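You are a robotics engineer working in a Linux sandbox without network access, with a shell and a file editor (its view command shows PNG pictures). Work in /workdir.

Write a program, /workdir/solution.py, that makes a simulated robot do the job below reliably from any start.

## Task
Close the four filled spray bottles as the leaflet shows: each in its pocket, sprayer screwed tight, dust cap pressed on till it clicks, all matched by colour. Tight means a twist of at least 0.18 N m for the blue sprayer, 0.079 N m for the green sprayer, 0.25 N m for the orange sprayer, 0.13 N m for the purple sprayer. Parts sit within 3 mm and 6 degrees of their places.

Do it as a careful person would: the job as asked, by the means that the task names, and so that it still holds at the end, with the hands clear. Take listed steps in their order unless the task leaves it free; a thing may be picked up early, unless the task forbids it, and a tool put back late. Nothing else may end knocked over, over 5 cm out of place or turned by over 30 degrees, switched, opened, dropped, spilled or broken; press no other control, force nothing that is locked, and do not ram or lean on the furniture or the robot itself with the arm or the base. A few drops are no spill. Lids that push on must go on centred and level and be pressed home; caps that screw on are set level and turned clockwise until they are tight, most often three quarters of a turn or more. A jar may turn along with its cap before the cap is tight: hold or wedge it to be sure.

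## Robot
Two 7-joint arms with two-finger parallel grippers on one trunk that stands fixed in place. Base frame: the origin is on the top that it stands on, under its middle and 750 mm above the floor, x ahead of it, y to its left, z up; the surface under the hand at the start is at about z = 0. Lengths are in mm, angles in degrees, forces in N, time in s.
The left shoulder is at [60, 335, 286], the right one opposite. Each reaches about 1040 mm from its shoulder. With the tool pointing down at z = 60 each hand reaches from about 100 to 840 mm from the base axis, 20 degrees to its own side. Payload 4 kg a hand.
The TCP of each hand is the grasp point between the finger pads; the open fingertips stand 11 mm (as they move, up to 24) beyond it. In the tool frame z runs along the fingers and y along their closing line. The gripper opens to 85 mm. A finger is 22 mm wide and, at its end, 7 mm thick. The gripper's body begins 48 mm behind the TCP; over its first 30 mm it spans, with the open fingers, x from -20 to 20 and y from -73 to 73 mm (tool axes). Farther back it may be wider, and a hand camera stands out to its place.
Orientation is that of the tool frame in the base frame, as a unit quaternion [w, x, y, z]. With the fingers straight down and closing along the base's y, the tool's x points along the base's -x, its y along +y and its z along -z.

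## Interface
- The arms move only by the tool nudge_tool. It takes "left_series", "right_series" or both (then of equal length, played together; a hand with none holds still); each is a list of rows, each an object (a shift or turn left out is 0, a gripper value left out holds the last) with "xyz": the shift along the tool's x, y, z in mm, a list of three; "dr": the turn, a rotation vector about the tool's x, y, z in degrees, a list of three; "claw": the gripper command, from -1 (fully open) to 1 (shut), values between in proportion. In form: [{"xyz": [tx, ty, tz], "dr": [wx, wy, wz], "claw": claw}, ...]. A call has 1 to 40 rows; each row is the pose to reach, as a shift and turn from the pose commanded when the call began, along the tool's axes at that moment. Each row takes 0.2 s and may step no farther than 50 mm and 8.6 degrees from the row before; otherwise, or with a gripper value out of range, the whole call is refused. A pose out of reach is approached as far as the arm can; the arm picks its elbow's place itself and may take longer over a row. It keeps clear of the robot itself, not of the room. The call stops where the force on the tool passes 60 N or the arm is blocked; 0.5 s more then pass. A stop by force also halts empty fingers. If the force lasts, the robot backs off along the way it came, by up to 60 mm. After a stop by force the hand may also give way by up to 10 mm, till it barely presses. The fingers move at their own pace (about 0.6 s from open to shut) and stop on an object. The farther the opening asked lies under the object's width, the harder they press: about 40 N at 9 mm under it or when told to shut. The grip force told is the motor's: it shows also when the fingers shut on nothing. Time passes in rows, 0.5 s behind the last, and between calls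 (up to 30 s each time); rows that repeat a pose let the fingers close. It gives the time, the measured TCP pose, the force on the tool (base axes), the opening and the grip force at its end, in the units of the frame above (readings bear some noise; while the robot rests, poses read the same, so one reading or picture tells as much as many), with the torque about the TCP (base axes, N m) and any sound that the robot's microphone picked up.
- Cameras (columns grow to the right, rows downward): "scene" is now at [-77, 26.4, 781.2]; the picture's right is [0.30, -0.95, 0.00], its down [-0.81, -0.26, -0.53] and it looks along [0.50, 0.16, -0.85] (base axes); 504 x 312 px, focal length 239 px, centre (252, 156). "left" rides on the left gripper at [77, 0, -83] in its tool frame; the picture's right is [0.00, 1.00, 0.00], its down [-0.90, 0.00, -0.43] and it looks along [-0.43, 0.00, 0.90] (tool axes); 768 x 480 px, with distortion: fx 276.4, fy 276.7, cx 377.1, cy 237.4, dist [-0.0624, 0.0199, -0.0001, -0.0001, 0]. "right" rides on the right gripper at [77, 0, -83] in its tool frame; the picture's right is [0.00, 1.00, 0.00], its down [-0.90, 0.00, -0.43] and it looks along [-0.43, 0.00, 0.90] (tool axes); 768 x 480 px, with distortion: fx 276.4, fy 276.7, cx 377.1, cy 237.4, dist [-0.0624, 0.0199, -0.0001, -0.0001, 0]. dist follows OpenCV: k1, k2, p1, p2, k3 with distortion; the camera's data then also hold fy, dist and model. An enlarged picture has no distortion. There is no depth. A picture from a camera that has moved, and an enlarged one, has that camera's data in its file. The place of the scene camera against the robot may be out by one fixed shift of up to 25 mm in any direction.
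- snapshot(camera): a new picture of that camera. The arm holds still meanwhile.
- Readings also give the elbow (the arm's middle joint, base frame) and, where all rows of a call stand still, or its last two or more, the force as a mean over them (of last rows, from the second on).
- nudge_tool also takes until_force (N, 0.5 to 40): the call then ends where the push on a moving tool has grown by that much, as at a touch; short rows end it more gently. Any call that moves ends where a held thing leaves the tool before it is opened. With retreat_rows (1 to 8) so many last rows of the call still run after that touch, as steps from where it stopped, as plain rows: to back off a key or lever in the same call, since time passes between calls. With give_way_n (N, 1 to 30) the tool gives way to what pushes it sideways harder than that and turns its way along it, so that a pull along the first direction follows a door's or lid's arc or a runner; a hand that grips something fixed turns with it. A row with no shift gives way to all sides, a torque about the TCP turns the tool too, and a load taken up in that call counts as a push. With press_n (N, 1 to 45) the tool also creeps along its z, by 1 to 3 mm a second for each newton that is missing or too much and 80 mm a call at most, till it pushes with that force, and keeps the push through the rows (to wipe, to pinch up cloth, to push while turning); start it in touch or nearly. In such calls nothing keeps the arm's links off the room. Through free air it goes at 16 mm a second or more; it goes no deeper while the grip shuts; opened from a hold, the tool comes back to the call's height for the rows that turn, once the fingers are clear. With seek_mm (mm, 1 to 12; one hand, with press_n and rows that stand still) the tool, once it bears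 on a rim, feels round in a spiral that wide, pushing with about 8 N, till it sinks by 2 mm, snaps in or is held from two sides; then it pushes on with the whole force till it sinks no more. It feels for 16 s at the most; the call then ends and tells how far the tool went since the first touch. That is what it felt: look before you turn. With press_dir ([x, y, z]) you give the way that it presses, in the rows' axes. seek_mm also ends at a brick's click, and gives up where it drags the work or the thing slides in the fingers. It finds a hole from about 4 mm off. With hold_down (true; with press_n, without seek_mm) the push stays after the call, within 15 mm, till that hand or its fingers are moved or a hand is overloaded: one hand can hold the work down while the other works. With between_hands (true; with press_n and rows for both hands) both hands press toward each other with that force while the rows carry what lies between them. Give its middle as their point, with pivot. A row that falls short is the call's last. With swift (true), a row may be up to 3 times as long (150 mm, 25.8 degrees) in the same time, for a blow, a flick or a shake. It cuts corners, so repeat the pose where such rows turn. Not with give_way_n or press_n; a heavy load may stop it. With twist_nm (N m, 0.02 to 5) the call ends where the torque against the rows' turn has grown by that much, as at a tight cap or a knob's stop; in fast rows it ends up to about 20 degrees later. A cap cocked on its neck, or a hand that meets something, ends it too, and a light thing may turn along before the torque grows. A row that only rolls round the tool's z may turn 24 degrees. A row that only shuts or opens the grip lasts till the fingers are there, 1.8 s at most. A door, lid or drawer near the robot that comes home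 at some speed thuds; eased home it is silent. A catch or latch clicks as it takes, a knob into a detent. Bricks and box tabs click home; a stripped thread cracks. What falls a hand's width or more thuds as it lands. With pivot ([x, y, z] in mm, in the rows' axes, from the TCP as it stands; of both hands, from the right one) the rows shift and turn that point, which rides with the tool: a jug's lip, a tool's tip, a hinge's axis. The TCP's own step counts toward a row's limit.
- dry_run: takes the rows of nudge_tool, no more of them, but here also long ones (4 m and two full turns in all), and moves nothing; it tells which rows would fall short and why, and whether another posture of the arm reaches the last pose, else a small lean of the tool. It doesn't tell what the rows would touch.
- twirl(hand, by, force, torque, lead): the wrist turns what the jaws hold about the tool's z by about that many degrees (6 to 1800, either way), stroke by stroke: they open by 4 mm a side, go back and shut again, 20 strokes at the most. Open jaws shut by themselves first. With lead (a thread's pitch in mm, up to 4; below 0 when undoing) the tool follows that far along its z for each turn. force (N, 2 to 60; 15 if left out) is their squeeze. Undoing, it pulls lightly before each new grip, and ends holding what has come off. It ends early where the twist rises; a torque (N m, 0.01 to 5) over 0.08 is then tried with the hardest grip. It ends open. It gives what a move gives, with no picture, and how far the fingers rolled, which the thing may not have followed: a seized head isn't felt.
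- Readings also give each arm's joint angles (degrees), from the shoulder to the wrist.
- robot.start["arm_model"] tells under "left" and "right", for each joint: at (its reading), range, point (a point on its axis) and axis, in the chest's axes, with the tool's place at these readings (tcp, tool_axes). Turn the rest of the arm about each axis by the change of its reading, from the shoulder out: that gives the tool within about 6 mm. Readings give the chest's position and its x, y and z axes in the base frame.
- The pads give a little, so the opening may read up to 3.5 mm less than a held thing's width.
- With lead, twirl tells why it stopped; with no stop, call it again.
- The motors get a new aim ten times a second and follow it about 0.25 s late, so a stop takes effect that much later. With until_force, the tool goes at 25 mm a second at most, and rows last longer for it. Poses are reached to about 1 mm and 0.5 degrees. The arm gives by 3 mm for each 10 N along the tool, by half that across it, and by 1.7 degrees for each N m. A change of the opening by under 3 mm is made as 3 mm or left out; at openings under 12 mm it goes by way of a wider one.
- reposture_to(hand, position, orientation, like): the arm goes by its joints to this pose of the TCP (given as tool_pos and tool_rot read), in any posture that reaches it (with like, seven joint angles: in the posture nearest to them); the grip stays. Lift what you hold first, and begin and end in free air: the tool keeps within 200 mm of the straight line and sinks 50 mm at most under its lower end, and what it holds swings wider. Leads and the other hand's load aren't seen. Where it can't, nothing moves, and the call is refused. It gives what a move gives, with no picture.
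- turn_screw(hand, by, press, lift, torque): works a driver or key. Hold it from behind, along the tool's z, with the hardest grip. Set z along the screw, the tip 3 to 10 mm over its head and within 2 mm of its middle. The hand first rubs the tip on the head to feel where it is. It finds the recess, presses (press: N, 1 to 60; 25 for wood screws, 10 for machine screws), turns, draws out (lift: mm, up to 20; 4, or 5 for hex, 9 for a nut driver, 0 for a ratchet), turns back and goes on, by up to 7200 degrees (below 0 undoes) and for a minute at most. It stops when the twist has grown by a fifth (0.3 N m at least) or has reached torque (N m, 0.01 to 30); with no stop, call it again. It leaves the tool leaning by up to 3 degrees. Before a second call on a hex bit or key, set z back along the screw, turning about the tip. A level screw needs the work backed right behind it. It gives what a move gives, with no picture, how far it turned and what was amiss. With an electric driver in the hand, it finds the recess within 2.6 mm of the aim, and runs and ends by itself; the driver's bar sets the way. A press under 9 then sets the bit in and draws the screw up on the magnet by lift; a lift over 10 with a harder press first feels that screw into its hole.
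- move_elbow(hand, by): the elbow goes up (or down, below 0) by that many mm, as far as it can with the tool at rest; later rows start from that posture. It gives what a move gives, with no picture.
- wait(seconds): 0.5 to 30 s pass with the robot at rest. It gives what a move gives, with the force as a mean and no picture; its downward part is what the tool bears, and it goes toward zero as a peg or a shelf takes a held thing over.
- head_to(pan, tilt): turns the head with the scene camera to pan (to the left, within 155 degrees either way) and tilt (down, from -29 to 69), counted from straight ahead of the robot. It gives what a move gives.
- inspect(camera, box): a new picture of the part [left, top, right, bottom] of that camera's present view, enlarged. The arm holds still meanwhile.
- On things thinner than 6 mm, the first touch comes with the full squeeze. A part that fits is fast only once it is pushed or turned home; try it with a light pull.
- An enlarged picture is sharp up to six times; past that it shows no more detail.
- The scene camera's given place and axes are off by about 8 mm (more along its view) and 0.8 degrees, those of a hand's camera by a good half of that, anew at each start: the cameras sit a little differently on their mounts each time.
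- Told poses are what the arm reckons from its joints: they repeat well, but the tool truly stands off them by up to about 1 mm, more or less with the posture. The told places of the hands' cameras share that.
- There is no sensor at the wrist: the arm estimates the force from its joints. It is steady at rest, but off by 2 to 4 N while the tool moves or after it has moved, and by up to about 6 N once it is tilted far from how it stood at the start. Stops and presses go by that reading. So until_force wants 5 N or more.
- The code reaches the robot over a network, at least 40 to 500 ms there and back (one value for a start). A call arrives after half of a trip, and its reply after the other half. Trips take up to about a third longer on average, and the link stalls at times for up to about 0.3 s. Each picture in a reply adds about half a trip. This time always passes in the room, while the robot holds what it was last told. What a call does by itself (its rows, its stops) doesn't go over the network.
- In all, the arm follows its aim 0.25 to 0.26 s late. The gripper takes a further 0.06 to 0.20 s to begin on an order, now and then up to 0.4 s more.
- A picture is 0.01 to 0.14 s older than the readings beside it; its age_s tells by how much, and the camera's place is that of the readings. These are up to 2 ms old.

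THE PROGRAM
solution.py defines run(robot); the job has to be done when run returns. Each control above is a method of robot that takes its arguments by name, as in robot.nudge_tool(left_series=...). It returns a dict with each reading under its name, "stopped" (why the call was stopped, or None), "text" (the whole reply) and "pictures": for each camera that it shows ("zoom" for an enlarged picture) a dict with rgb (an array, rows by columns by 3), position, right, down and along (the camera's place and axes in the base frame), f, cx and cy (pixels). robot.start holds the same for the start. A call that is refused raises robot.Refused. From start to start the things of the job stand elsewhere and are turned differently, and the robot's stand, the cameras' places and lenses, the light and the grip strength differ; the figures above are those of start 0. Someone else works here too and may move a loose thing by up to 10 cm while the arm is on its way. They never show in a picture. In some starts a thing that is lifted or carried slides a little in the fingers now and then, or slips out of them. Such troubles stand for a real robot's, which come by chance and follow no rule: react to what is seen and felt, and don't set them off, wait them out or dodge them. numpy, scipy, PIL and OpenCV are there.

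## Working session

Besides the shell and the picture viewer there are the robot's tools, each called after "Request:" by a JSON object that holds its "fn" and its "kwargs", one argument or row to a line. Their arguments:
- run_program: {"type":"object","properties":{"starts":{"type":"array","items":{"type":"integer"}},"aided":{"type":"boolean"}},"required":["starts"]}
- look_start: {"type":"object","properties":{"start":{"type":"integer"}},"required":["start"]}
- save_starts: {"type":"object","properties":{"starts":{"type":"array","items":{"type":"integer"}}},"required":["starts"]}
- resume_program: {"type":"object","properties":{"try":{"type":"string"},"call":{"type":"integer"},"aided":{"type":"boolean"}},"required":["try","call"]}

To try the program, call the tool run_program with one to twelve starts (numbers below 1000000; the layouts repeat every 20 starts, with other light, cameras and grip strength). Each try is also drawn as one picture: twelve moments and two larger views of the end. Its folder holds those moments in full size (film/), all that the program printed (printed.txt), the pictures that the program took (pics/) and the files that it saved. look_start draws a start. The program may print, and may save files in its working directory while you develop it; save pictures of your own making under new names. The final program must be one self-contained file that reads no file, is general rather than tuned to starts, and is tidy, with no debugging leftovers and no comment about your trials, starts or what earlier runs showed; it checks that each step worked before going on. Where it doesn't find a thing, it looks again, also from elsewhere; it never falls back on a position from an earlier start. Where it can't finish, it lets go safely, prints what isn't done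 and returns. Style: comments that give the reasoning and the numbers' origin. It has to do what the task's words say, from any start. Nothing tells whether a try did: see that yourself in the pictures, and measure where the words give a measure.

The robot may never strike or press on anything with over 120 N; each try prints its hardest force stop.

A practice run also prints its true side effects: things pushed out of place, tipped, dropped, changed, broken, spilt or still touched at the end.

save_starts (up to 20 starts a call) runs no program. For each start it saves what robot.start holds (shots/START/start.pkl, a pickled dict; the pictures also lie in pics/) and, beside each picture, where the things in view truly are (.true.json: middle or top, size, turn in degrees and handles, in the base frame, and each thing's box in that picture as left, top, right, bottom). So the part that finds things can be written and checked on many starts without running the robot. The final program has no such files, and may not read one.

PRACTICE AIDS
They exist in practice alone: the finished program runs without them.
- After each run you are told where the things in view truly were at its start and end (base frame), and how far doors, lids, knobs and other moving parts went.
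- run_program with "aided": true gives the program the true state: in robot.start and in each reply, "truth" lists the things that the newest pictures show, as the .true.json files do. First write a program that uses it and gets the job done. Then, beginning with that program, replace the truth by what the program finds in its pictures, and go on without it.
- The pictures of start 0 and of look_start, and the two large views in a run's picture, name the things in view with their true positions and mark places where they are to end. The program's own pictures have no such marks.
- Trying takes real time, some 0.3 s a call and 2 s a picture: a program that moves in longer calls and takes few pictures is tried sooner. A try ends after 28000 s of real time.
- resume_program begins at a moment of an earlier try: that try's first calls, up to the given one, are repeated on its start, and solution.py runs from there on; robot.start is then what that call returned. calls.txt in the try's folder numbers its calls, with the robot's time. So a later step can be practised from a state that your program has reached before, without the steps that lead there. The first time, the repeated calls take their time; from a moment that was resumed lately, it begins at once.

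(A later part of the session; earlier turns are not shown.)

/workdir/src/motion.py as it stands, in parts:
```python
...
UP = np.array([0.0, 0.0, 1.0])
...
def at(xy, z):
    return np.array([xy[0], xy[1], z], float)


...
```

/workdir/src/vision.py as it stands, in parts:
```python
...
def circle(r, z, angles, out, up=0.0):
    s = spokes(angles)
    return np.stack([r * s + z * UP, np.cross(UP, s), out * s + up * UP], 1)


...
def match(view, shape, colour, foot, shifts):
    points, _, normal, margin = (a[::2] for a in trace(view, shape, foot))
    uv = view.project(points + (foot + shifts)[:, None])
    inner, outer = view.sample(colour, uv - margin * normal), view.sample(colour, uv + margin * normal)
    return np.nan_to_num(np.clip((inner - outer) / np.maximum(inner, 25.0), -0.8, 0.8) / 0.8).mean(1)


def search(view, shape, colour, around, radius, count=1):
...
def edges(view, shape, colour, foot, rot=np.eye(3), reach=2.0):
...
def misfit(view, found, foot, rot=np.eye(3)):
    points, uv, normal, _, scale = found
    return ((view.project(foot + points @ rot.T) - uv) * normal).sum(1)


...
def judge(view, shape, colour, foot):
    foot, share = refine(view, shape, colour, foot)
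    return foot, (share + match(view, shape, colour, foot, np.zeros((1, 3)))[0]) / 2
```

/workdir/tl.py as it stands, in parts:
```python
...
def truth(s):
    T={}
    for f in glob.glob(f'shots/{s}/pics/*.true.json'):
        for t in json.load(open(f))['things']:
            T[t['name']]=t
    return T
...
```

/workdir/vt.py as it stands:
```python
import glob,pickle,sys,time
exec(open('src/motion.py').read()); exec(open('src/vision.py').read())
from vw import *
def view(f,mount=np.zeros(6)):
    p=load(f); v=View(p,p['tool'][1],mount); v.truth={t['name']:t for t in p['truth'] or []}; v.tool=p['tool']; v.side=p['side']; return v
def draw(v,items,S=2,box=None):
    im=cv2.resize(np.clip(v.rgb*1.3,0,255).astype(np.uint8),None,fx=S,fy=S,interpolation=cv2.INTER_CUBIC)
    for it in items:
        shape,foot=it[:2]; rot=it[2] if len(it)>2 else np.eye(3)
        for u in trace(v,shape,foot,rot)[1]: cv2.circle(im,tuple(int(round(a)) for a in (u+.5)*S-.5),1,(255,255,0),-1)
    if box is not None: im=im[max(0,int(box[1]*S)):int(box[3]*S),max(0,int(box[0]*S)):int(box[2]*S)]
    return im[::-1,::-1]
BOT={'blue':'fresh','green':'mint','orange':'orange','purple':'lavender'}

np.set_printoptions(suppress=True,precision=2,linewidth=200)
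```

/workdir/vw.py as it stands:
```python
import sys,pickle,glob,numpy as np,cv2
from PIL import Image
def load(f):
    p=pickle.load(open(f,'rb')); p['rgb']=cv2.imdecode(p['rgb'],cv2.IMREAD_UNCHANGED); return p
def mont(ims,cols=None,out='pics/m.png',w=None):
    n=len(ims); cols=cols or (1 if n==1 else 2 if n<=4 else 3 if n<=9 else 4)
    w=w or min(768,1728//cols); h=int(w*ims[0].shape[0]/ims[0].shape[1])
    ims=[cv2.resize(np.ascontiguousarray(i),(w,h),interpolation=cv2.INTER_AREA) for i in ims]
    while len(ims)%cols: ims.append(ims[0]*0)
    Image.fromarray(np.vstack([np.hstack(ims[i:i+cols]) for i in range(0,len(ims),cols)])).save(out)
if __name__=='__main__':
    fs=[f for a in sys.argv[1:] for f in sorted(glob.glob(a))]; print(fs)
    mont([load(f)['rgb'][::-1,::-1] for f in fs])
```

Request:
{"fn": "resume_program", "kwargs": {
  "try": "019_start25",
  "call": 197,
  "aided": true
}}

```text
start 25: the program ran to its end; ended at 599 s after 206 calls; force stops 0; side effects: none; picture: runs/020_start25/film.png
truly, at the start (base frame, mm): fresh cleaner bottle middle [297.0, 47.0, 48.0], turned 6.0 degrees; mint cleaner bottle middle [394.0, 57.0, 48.0], turned 46.0 degrees; orange cleaner bottle middle [303.0, -12.0, 48.0], turned 86.0 degrees; lavender cleaner bottle middle [400.0, -3.0, 48.0], turned 126.0 degrees; blue sprayer middle [316.0, 380.0, 57.0], turned -78.0 degrees; blue dust cap middle [256.0, 418.0, 96.0], turned 12.0 degrees; green sprayer middle [413.0, 401.0, 57.0], turned -78.0 degrees; green dust cap middle [305.0, 429.0, 96.0], turned 12.0 degrees; orange sprayer middle [267.0, 369.0, 57.0], turned -78.0 degrees; orange dust cap middle [354.0, 439.0, 96.0], turned 12.0 degrees; purple sprayer middle [364.0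, 390.0, 57.0], turned -78.0 degrees; purple dust cap middle [403.0, 449.0, 96.0], turned 12.0 degrees; green sprayer button middle [413.0, 401.0, 114.0], slid to -0.0 (shut 0.0, open 6.0); purple sprayer button middle [364.0, 390.0, 114.0], slid to -0.0 (shut 0.0, open 6.0); blue sprayer button middle [316.0, 380.0, 114.0], slid to -0.0 (shut 0.0, open 6.0); filled bottle tray middle [348.0, 22.0, 6.0], turned -84.0 degrees
truly, at the end (base frame, mm): fresh cleaner bottle middle [339.0, 259.0, 52.0], turned -40.0 degrees; mint cleaner bottle middle [339.0, 184.0, 52.0], turned 0.0 degrees; orange cleaner bottle middle [264.0, 259.0, 52.0], turned 136.0 degrees; lavender cleaner bottle middle [264.0, 183.0, 52.0], turned 82.0 degrees; blue sprayer middle [339.0, 259.0, 64.0], turned -106.0 degrees; blue dust cap middle [256.0, 418.0, 96.0], turned 12.0 degrees; green sprayer middle [335.0, 186.0, 70.0], turned -118.0 degrees; green dust cap middle [305.0, 429.0, 96.0], turned 12.0 degrees; orange sprayer middle [264.0, 259.0, 60.0], turned -99.0 degrees; orange dust cap middle [354.0, 439.0, 96.0], turned 12.0 degrees; purple sprayer middle [264.0, 183.0, 64.0], turned -134.0 degrees; purple dust cap middle [403.0, 449.0, 96.0], turned 12.0 degrees; orange sprayer button middle [264.0, 259.0, 117.0], slid to -0.0 (shut 0.0, open 6.0); blue sprayer button middle [339.0, 259.0, 121.0], slid to -0.0 (shut 0.0, open 6.0); purple sprayer button middle [264.0, 183.0, 121.0], slid to -0.0 (shut 0.0, open 6.0); green sprayer button middle [346.0, 180.0, 126.0], slid to -0.0 (shut 0.0, open 6.0)
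truly, parts that move: green sprayer button slides from 0 (shut) to 6 (open) mm: -0 at the start, -0 to -0 on the way, -0 at the end; purple sprayer button slides from 0 (shut) to 6 (open) mm: -0 at the start, -0 to -0 on the way, -0 at the end; blue sprayer button slides from 0 (shut) to 6 (open) mm: -0 at the start, -0 to -0 on the way, -0 at the end; orange sprayer button slides from 0 (shut) to 6 (open) mm: -0 at the start, -0 to -0 on the way, -0 at the end; black spray button slides from 0 (shut) to 6 (open) mm: -0 at the start, -0 to -0 on the way, -0 at the end
```

```bash
cd /workdir; grep "^PECK\|^FOOT\|^SWEEP\|^FIND" runs/020_start25/log.txt | sed -e 's/  */ /g' | cut -c1-120; grep "^YAW" runs/020_start25/log.txt | sed -e "s/'foot_top_z': \[[^]]*\]//g" -e "s/'centre': //g" -e "s/[{}']//g" -e 's/\.0//g'
```

```text
PECK [262.6 256.4] [262.7 256.57 98.7 ] [263.51 256.92 96.2 ] [-2.5 0.2 11.7]
PECK [262.6 257.1] [262.13 257.54 98.9 ] [262.9 257.18 96.1 ] [-1.2 0.4 11. ]
PECK [262.6 257.8] [262.7 257.8 99. ] [263.66 258.24 95.8 ] [-1.4 0.2 7.2]
PECK [262.6 258.5] [262.53 258.24 98.8 ] [263.63 258.16 95.8 ] [ 0.9 -0.3 6.9]
PECK [262.6 259.2] [262.7 258.27 99.3 ] [263.25 258.28 96. ] [-0.4 0.9 7.4]
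PECK [263.3 259.2] [262.99 259.03 98.9 ] [263.86 258.94 95.6 ] [0.4 0.1 7. ]
PECK [263.3 258.5] [263.58 258.37 98.1 ] [263.09 257.89 92.9 ] [ 0.2 -1.9 -0.4]
PECK [263.3 257.8] [263.33 258.16 98.9 ] [263.13 258.06 92.5 ] [ 1.7 0.8 -1. ]
PECK [263.3 257.1] [263.39 257.09 99.5 ] [264.15 257.06 95.2 ] [-1. 0.4 8.4]
PECK [263.3 256.4] [262.53 256.76 99.2 ] [262.79 256.73 95.1 ] [-0.5 0.4 7.4]
PECK [264. 256.4] [264.09 256.09 99. ] [264.85 256.16 95. ] [-1.1 0.8 9. ]
PECK [264. 257.1] [263.93 256.86 99.9 ] [264.29 257.43 95.1 ] [0.1 0.2 5.8]
PECK [264. 257.8] [264.09 257.69 98.5 ] [264.4 257.35 95. ] [0.7 1.6 6.3]
PECK [264. 258.5] [263.49 258.39 99.4 ] [264.19 258.83 93.2 ] [ 0.7 0.3 -1. ]
PECK [264. 259.2] [263.75 258.66 99.1 ] [263.85 258.86 92.6 ] [ 0.1 0.5 -0.1]
PECK [264.7 259.2] [264.38 258.93 98.4 ] [264.37 259.62 94.8 ] [-1.6 0.9 7.6]
PECK [264.7 258.5] [264.81 257.77 99.6 ] [265.32 257.82 94.3 ] [-1.5 2. 5.4]
PECK [264.7 257.8] [264.69 257. 98.8 ] [264.83 257.61 94.3 ] [-0.6 1. 3.2]
PECK [264.7 257.1] [265.09 256.93 99.7 ] [264.64 256.54 94. ] [0.4 0.3 1.7]
PECK [264.7 256.4] [264.8 256.15 99.4 ] [265.06 256.31 94.2 ] [0.7 1.4 1.5]
PECK [265.4 256.4] [265.76 255.91 99.2 ] [265.9 256.15 93.8 ] [2.5 1.5 1.8]
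PECK [265.4 257.1] [266.03 256.64 98.7 ] [266.23 256.84 93.6 ] [0.6 0. 2.5]
PECK [265.4 257.8] [265.63 257.84 98.9 ] [265.47 257.39 93.5 ] [0.6 1.1 2. ]
PECK [265.4 258.5] [265.7 258.3 99.1] [265.75 257.91 93.5 ] [ 0. 0.3 -0.6]
PECK [265.4 259.2] [265.43 259.14 98.6 ] [265.53 259.84 93.2 ] [-0.2 -0.7 0.8]
FOOT [264.33 257.34 92.9 ]
FOOT [265.14 257.9 92.9 ]
FOOT [264.92 257.18 92.9 ]
FOOT [265.7 257.05 93. ]
FOOT [265.06 257.86 85.2 ]
FIND sprayer orange [265.5 258.9 88.7] 0.91 err [ 0.5 0.9 -0.1]
SWEEP 25 [-1.8 -8.7 25.5] 0.09 0.21 0.0 -0.05
SWEEP 30 [ 0.8 -8.6 25.4] -0.02 0.24 0.01 0.06
SWEEP 36 [-1.8 -7.6 33.8] 0.17 0.18 -0.03 -0.02
SWEEP 42 [-0.9 -8.9 35.3] -0.02 0.23 -0.03 0.01
SWEEP 48 [ -4.9 -11.8 46.5] -0.04 0.21 0.0 0.0
SWEEP 54 [ -3.3 -13. 51.3] -0.06 0.19 -0.05 -0.05
SWEEP 54 [ -2.4 -11.1 53.5] 0.06 0.37 -0.11 -0.02
SWEEP 54 [ -4.6 -11.8 53.4] 0.09 0.37 0.0 0.03
SWEEP 54 [ -4.3 -14.7 54.7] -0.08 0.28 -0.01 0.01
SWEEP 20 [-1.9 -6.4 20.4] -0.09 0.12 0.0 0.0
SWEEP 20 [-0.6 -6.4 18.2] 0.0 0.16 0.01 0.0
YAW orange [265, 258, 52], yaw: 40, tilt: 0,  [265, 258, 64], yaw: -110, tilt: 0,  150
YAW orange [265, 259, 53], yaw: 38, tilt: 2,  [266, 260, 63], yaw: 65, tilt: 2,  333
YAW orange [265, 259, 53], yaw: 36, tilt: 2,  [266, 260, 61], yaw: -121, tilt: 2,  157
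YAW orange [264, 259, 52], yaw: 11, tilt: 1,  [264, 259, 60], yaw: 149, tilt: 1,  222
YAW orange [265, 259, 52], yaw: -6, tilt: 1,  [265, 259, 60], yaw: 130, tilt: 1,  224
YAW orange [265, 259, 53], yaw: -25, tilt: 2,  [265, 260, 61], yaw: 109, tilt: 2,  226
YAW orange [265, 260, 53], yaw: -43, tilt: 3,  [265, 260, 61], yaw: 90, tilt: 3,  227
YAW orange [265, 260, 53], yaw: -59, tilt: 3,  [265, 260, 61], yaw: 70, tilt: 3,  231
YAW orange [265, 260, 53], yaw: -76, tilt: 3,  [265, 260, 61], yaw: 50, tilt: 3,  234
YAW orange [265, 260, 53], yaw: -104, tilt: 4,  [265, 261, 61], yaw: 20, tilt: 4,  236
YAW orange [265, 260, 53], yaw: -134, tilt: 4,  [265, 261, 61], yaw: -9, tilt: 4,  235
YAW orange [264, 260, 53], yaw: -162, tilt: 3,  [265, 261, 61], yaw: -38, tilt: 3,  236
YAW orange [265, 259, 52], yaw: 167, tilt: 1,  [265, 260, 60], yaw: -68, tilt: 1,  235
YAW orange [264, 259, 52], yaw: 137, tilt: 1,  [264, 259, 60], yaw: -98, tilt: 1,  235
```

```bash
cd /workdir; awk '/^FOOT/{c++} c>=1' runs/020_start25/log.txt | grep "^  \[" | sed -e 's/j \[[^]]*\]//' -e "s/'stops so far: [0-9]*'//" -e "s/'hardest press[^']*'//" -e 's/\[, *\]//' -e "s/'press_n': //"| cut -c3-125 | sed -n '6,30p;50,66p'
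```

```text
[422] l n7 {'until_force': 7} [265.2, 257.0, 120.3] h-21 l2  F [2.3, 0.1, 0.9] Tz -0.07 w 22.0 [, , "stopped in row 4 (left
[423] l n3  [264.6, 258.0, 126.7] h-21 l2  F [1.5, 0.4, -1.4] Tz -0.14 w 22.0 
[425] l n3  [265.1, 257.2, 126.5] h-21 l2  F [1.0, 0.5, -1.0] Tz -0.11 w 22.0 
[426] l n7 {'until_force': 7} [266.1, 256.9, 120.4] h-21 l2  F [0.4, 0.7, 1.0] Tz -0.03 w 22.0 [, , "stopped in row 4 (left
[428] l n3  [264.3, 257.8, 125.8] h-21 l2  F [0.8, -0.4, -0.8] Tz -0.18 w 22.0 
[429] l n3  [265.4, 257.7, 126.6] h-21 l2  F [0.1, -0.3, 0.1] Tz -0.13 w 22.0 
[431] l n7 {'until_force': 7} [265.3, 257.8, 112.6] h-21 l2  F [0.6, -0.4, 4.3] Tz -0.03 w 22.0 
[433] l n1  [265.1, 257.8, 111.4] h-21 l2  F [0.8, 0.1, 1.1] Tz 0.03 w 35.6 
[434] l n3  [264.6, 257.2, 181.7] h-21 l2  F [0.2, -1.7, -1.0] Tz -0.08 w 35.6 
[436] l n7  [340.6, 399.4, 330.9] h20 l0  F [2.4, -0.3, -1.0] Tz 0.05 w 35.6 
[439] l n6  [230.3, 490.4, 429.4] h20 l0  F [1.1, -1.1, 0.1] Tz -0.05 w 35.6 
[442] r n10  [319.7, 60.2, 259.7] h45 l-0  F [-0.6, 0.0, 1.6] Tz -0.1 w 40.0 
[444] r n8  [265.9, 257.4, 190.6] h95 l0  F [-1.0, 0.3, 2.2] Tz -0.02 w 40.0 
[446] r n3  [264.5, 257.9, 172.3] h95 l0  F [0.3, 1.0, 1.8] Tz 0.03 w 40.0 
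[448] r n4  [265.5, 258.9, 129.4] h95 l-0  F [-0.9, -0.4, 1.2] Tz 0.02 w 28.0 
[449] r n1  [265.5, 258.9, 129.6] h95 l-0  F [-1.1, -0.2, 1.8] Tz 0.02 w 16.8 
[455] r n10 {30.0} [267.0, 258.7, 128.0] h-67 l1  F [-0.9, -7.7, 27.4] Tz 0.1 w 16.8 
[456] r n2 {30.0} [266.9, 259.7, 128.2] h-90 l0  F [-4.4, -7.5, 29.1] Tz 0.04 w 16.8 
[459] r n5 {2.0} [265.8, 259.1, 128.4] h-90 l0  F [-1.1, 0.2, 2.2] Tz -0.01 w 16.8 
[460] r n1  [265.7, 259.1, 127.1] h-90 l0  F [-0.6, 0.0, 0.0] Tz 0.02 w 28.0 
[463] r n8  [265.4, 258.8, 127.4] h95 l-0  F [1.6, -0.4, 2.3] Tz 0.05 w 28.0 
[464] r n3  [265.7, 259.0, 128.0] h95 l0  F [1.4, 0.6, 1.9] Tz -0.05 w 28.0 
[466] r n1  [265.6, 259.0, 128.1] h95 l0  F [0.9, 0.4, 2.6] Tz 0.01 w 16.4 
[471] r n10 {30.0} [266.6, 259.9, 126.6] h-67 l0  F [-2.5, -5.8, 30.1] Tz 0.12 w 16.4 
[473] r n2 {30.0} [266.5, 260.3, 126.4] h-90 l0  F [-2.5, -7.5, 28.7] Tz -0.01 w 16.4 
[506] r n5 {2.0} [266.2, 259.5, 126.3] h-35 l-0  F [0.8, 1.9, 2.4] Tz -0.03 w 16.8 
[507] r n1  [265.3, 259.0, 126.2] h-35 l-0  F [0.4, 1.0, 2.0] Tz -0.02 w 28.4 
[509] r n3  [266.1, 259.4, 126.1] h-35 l-0  F [0.5, 0.3, 1.6] Tz -0.03 w 28.4 
[510] r n1  [266.1, 259.5, 126.6] h-35 l-0  F [0.2, 0.1, 2.1] Tz -0.11 w 16.4 
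[511] r n4 {42} [266.7, 260.3, 126.2] h-35 l-0  F [-1.8, -9.5, 35.0] Tz -0.02 w 16.8 
[512] r n2  [266.5, 261.0, 126.3] h-55 l0  F [-0.9, -8.9, 35.3] Tz 0.23 w 16.8 
[515] r n5 {2.0} [266.5, 259.5, 126.8] h-55 l0  F [2.8, 1.2, 2.0] Tz -0.03 w 16.8 
[516] r n1  [266.3, 258.5, 126.5] h-55 l-0  F [-0.2, -0.6, 2.4] Tz 0.01 w 28.4 
[517] r n3  [265.1, 259.1, 125.2] h-55 l-0  F [0.1, -1.0, 2.8] Tz 0.03 w 28.4 
[518] r n1  [265.3, 259.4, 126.3] h-55 l0  F [0.0, -0.5, 5.0] Tz 0.01 w 16.4 
[520] r n4 {45.0} [264.8, 262.4, 126.0] h-55 l0  F [-2.3, -8.4, 37.5] Tz -0.03 w 16.4 
[521] r n3  [264.9, 262.5, 125.9] h-55 l0  F [-3.3, -12.0, 45.7] Tz -0.03 w 16.4 
[522] r n3  [264.5, 262.6, 125.8] h-55 l0  F [-2.9, -12.7, 48.5] Tz -0.04 w 16.4 
[524] r n2  [265.3, 263.3, 125.9] h-74 l0  F [-4.9, -11.8, 46.5] Tz 0.21 w 16.4 
[526] r n5 {2.0} [265.6, 260.1, 126.1] h-75 l0  F [-2.1, 2.4, 3.0] Tz 0.0 w 16.4 
[527] r n1  [265.2, 259.0, 125.9] h-75 l-0  F [-1.6, 0.5, 3.3] Tz 0.0 w 28.4 
[529] r n3  [265.5, 259.3, 125.3] h-75 l0  F [-1.8, 0.0, 2.2] Tz -0.03 w 28.4 
```

```bash
cd /workdir; ls -l --time-style=full-iso runs/020_start25/ | awk '{print $7,$9}' | head -8; ls -l --time-style=full-iso runs/020_start25/ | awk '{print $7,$9}' | tail -9; for r in 019_start0 019_start3 019_start8 019_start25; do ls -l --time-style=full-iso runs/$r/001* runs/$r/010* runs/$r/027* runs/$r/052* runs/$r/072* runs/$r/log.txt runs/$r/film.png 2>/dev/null| awk '{printf "%s ", substr($7,1,8)}'; echo; done; uptime
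```

```text
 
10:02:01.131649345 001_screw.pkl
10:02:06.222323073 002_yaw.pkl
10:04:08.901939606 003_yaw.pkl
10:06:45.413791988 004_yaw.pkl
10:09:17.208408110 005_yaw.pkl
10:10:42.989814064 006_yaw.pkl
10:12:20.246573434 007_yaw.pkl
10:24:23.516019820 014_yaw.pkl
10:25:46.260876670 015_yaw.pkl
00:00:00.000000000 calls.txt
10:27:34.905939606 film
00:00:00.000000000 film.png
10:26:26.621939606 log.txt
10:25:46.186357152 pics
09:39:32.521939606 printed.txt
09:39:31.855643132 solution.py
08:44:03 08:45:28 08:49:14 08:54:52 09:15:15 00:00:00 09:25:21 
08:44:04 08:45:40 00:00:00 08:46:49 
08:44:02 08:45:28 08:49:54 08:55:30 00:00:00 09:03:37 
08:44:03 08:45:22 08:49:06 08:55:04 00:00:00 09:01:15 
 10:30:31 up  3:44,  0 users,  load average: 0.06, 0.02, 0.00
```

```bash
cd /workdir; cat > ih_t.py <<'E'
from vt import *
def hem(r):
    def outline(eye):
        near = np.arctan2(eye[1], eye[0]) + np.radians(np.linspace(-60, 60, 24))
        return circle(r, 0.0, near, 0.0, -2.5)
    return outline
SHAPE={"bottle": band, "sprayer": sprayer, "cap": cap}
HEM={"bottle": band, "sprayer": hem(11.0), "cap": hem(9.75)}
def slide(v,kind,colour,foot,side):
    drops=np.arange(-18.0,6.1,1.0)[:,None]*UP
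    sc=match(v,SHAPE[kind],colour,foot,drops)+match(v,HEM[kind],colour,foot,drops)
    f=foot+drops[sc.argmax()]
    basis=np.array([side,UP])
    for reach in (2.0,1.5):
        found=edges(v,HEM[kind],colour,f,reach=reach)
        if len(found[0])<10: return np.full(2,np.nan),0,0
        fit=least_squares(lambda d: np.r_[misfit(v,found,f+d@basis),0.1*d],np.zeros(2),loss='cauchy',f_scale=0.7)
        f=f+fit.x@basis
    return basis@(f-foot),sc.max()/2,(np.abs(fit.fun[:-2])<1.2).sum()/found[3]
for run in ('019_start0','019_start8','019_start25'):
  for kind,firsts in (('bottle',['lifted','over']),('sprayer',['gripped','lifted','over','near']),('cap',['gripped','over'])):
    for c in BOT:
        fs=[glob.glob(f'runs/{run}/*_{n}_{kind}_{c}.pkl') for n in firsts]
        if not all(fs): continue
        vs=[view(f[0],load(f[0])['mount']) for f in fs]
        n,h={'bottle':(BOT[c]+' cleaner bottle',44.2),'sprayer':(c+' sprayer',-24.8),'cap':(c+' dust cap',14.2)}[kind]
        pos,rot,_=vs[0].tool; held=rot.T@(np.array(vs[0].truth[n]['centre'])-h*UP-pos); held[1]=0
        out=[]
        for v in vs:
            pos,rot,_=v.tool
            d,s,sh=slide(v,kind,c,pos+rot@held,rot[:,1]); d2=slide(v,kind,c,pos+rot@held+10*UP,rot[:,1])[0]
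            out.append(f"{d[0]:+.1f} {d[1]:+.1f} ({d2[1]+10-d[1]:+.1f}) {s:.2f} {sh:.1f}")
        if kind=='sprayer':
            v=vs[-1]; t=np.array(v.truth[BOT[c]+' cleaner bottle']['centre'])
            b,q=judge(v,band,c,search(v,band,c,at(t,8),10)[0][1]); r,q2=judge(v,ring,c,search(v,ring,c,at(t,30),10)[0][1])
            out.append(f"band {(b-t)[:2]} {q:.2f} ring {(r-t)[:2]} {q2:.2f}")
        print(run[9:],kind[:3],c[:3],' | '.join(out))
E
python3 ih_t.py; grep -h "^OFF" runs/019_start0/log.txt runs/019_start8/log.txt | tr '\n' ' '
```

```text
0 bot blu +0.1 -0.9 (+0.0) 0.98 1.0 | +0.0 -0.5 (-0.0) 0.98 1.0
0 bot gre +0.3 +0.6 (+0.0) 0.89 0.9 | -0.2 +2.2 (+0.0) 0.87 0.7
0 bot ora -0.0 +0.1 (-0.0) 0.94 1.0 | -0.4 +1.2 (+0.0) 0.91 1.0
0 bot pur +0.3 +0.6 (+0.0) 0.87 0.9 | +0.1 +0.6 (+0.0) 0.90 0.8
0 spr blu +0.8 +0.8 (+0.0) 0.78 1.0 | +0.3 +1.3 (+0.0) 0.86 0.9 | +0.5 +0.9 (+0.0) 0.93 1.0 | +0.8 +0.6 (+0.0) 0.92 0.9 | band [-0.48 -0.06] 0.99 ring [ 0.35 -0.17] 0.65
0 spr gre +0.3 -0.1 (+0.0) 0.61 0.8 | +0.6 -0.1 (+0.0) 0.74 1.0 | +1.2 -0.0 (+0.0) 0.87 0.9 | +0.9 -0.7 (+0.0) 0.90 1.0 | band [-0.26 -0.1 ] 0.99 ring [ 0.33 -1.11] 0.66
0 spr ora +0.5 +1.5 (+0.0) 0.80 1.0 | +0.5 +0.5 (+0.0) 0.68 0.8 | +0.5 +0.1 (+0.0) 0.83 0.9 | +0.6 +0.2 (+0.0) 0.90 1.0 | band [-0.53 -0.2 ] 0.99 ring [-0.73 -1.01] 0.67
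0 spr pur +0.6 +0.6 (+0.0) 0.71 0.9 | +0.6 +1.1 (+0.0) 0.82 1.0 | +1.0 +0.9 (+0.0) 0.91 1.0 | +0.7 +0.4 (+0.0) 0.96 1.0 | band [-0.27 -0.65] 0.97 ring [-0.63 -1.14] 0.65
0 cap blu +0.1 +0.2 (+0.0) 1.00 1.0 | +0.2 +0.7 (+0.0) 0.58 0.6
0 cap gre +0.4 -0.2 (+0.0) 0.99 1.0 | +0.9 +0.8 (-0.0) 0.41 0.5
0 cap ora +0.0 -0.5 (+0.0) 1.00 1.0 | +1.9 -17.8 (+16.5) 0.46 0.5
0 cap pur +0.5 +1.3 (+0.0) 0.99 1.0 | +0.3 +1.3 (-0.0) 0.54 0.5
8 bot blu -0.1 +1.5 (+0.0) 0.96 1.0 | -0.8 +3.0 (-0.0) 0.87 0.9
8 bot gre +0.3 +1.5 (+0.0) 0.86 0.6 | +0.7 +0.9 (+0.8) 0.87 0.6
8 bot ora +0.7 +2.6 (+0.0) 0.85 0.9 | +0.3 +1.5 (+0.0) 0.87 0.9
8 bot pur +0.4 +0.6 (+0.0) 0.87 0.7 | +0.4 +0.7 (+0.0) 0.90 0.8
8 spr blu -0.4 -0.7 (+0.0) 0.87 0.9 | -0.5 -0.3 (+0.0) 0.94 1.0 | -0.5 -0.3 (+0.0) 0.93 1.0 | -0.3 -0.7 (+0.0) 0.93 0.9 | band [0.8  0.47] 0.98 ring [0.09 0.25] 0.53
8 spr gre -0.3 -1.5 (+0.0) 0.74 0.9 | -0.3 -1.5 (-0.0) 0.81 1.0 | +0.1 -2.5 (+0.0) 0.89 0.8 | -0.4 -0.3 (+0.0) 0.85 1.0 | band [0.31 0.03] 0.97 ring [-0.03 -0.71] 0.63
8 spr ora -0.0 -1.6 (+0.0) 0.82 1.0 | +0.1 -1.0 (+0.0) 0.80 1.0 | -0.2 -1.4 (+0.0) 0.77 0.8 | +0.1 -1.4 (+0.0) 0.89 0.9 | band [ 0.65 -0.1 ] 1.00 ring [ 0.26 -0.64] 0.63
8 spr pur -0.2 -1.0 (+0.0) 0.80 1.0 | +0.0 -1.5 (+0.0) 0.84 1.0 | -0.5 -0.5 (+0.0) 0.94 1.0 | -0.3 -0.8 (+0.0) 0.95 1.0 | band [ 0.65 -0.18] 0.96 ring [ 0.06 -0.76] 0.63
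25 bot blu -0.2 -0.8 (-0.0) 0.95 1.0 | -0.1 -0.6 (-0.0) 0.95 0.8
25 bot gre -0.2 -0.4 (+0.0) 0.83 0.5 | -0.2 -2.4 (+0.0) 0.78 0.5
25 bot ora +0.4 +0.0 (+0.0) 0.87 1.0 | -0.4 +0.1 (+0.0) 0.87 1.0
25 bot pur -0.1 +0.3 (+1.0) 0.86 0.6 | -0.4 +1.5 (+0.9) 0.87 0.5
25 spr blu -0.1 +0.5 (-0.2) 0.78 0.8 | -0.2 +1.9 (+0.0) 0.83 1.0 | -0.1 +0.9 (+0.0) 0.95 1.0 | +0.3 +1.4 (+0.0) 0.92 0.8 | band [-0.6   0.73] 0.88 ring [ 0.21 -0.31] 0.64
25 spr gre -0.1 +0.8 (+0.0) 0.56 0.8 | -0.1 +0.6 (+0.0) 0.67 0.9 | +0.9 +0.7 (+0.0) 0.89 0.8 | +0.5 +1.1 (+0.0) 0.83 0.9 | band [-0.56  0.63] 0.90 ring [ 0.08 -0.38] 0.64
25 spr ora +0.4 +1.0 (+0.0) 0.74 0.9 | -0.3 +0.9 (+0.0) 0.69 0.8 | +0.6 +0.8 (+0.0) 0.81 0.9 | +0.0 +0.4 (+0.0) 0.89 0.9 | band [-0.51  0.33] 0.94 ring [ 0.4  -0.36] 0.62
25 spr pur +0.2 +2.9 (+0.0) 0.62 0.7 | +0.0 +2.7 (+0.0) 0.72 1.0 | +0.3 +1.5 (+0.0) 0.95 1.0 | +0.5 +1.7 (+0.0) 0.94 0.9 | band [0.02 0.21] 0.90 ring [ 0.31 -0.67] 0.65
OFF [-0.66  0.17  0.  ] OFF [-0.71 -0.19  0.  ] OFF [ 0.14 -0.22  0.  ] OFF [0.02 0.03 0.  ] OFF [0.48 0.22 0.  ] OFF [ 0.39 -0.07  0.  ] OFF [ 0.62 -0.01  0.  ] OFF [ 0.11 -0.06  0.  ] 
```

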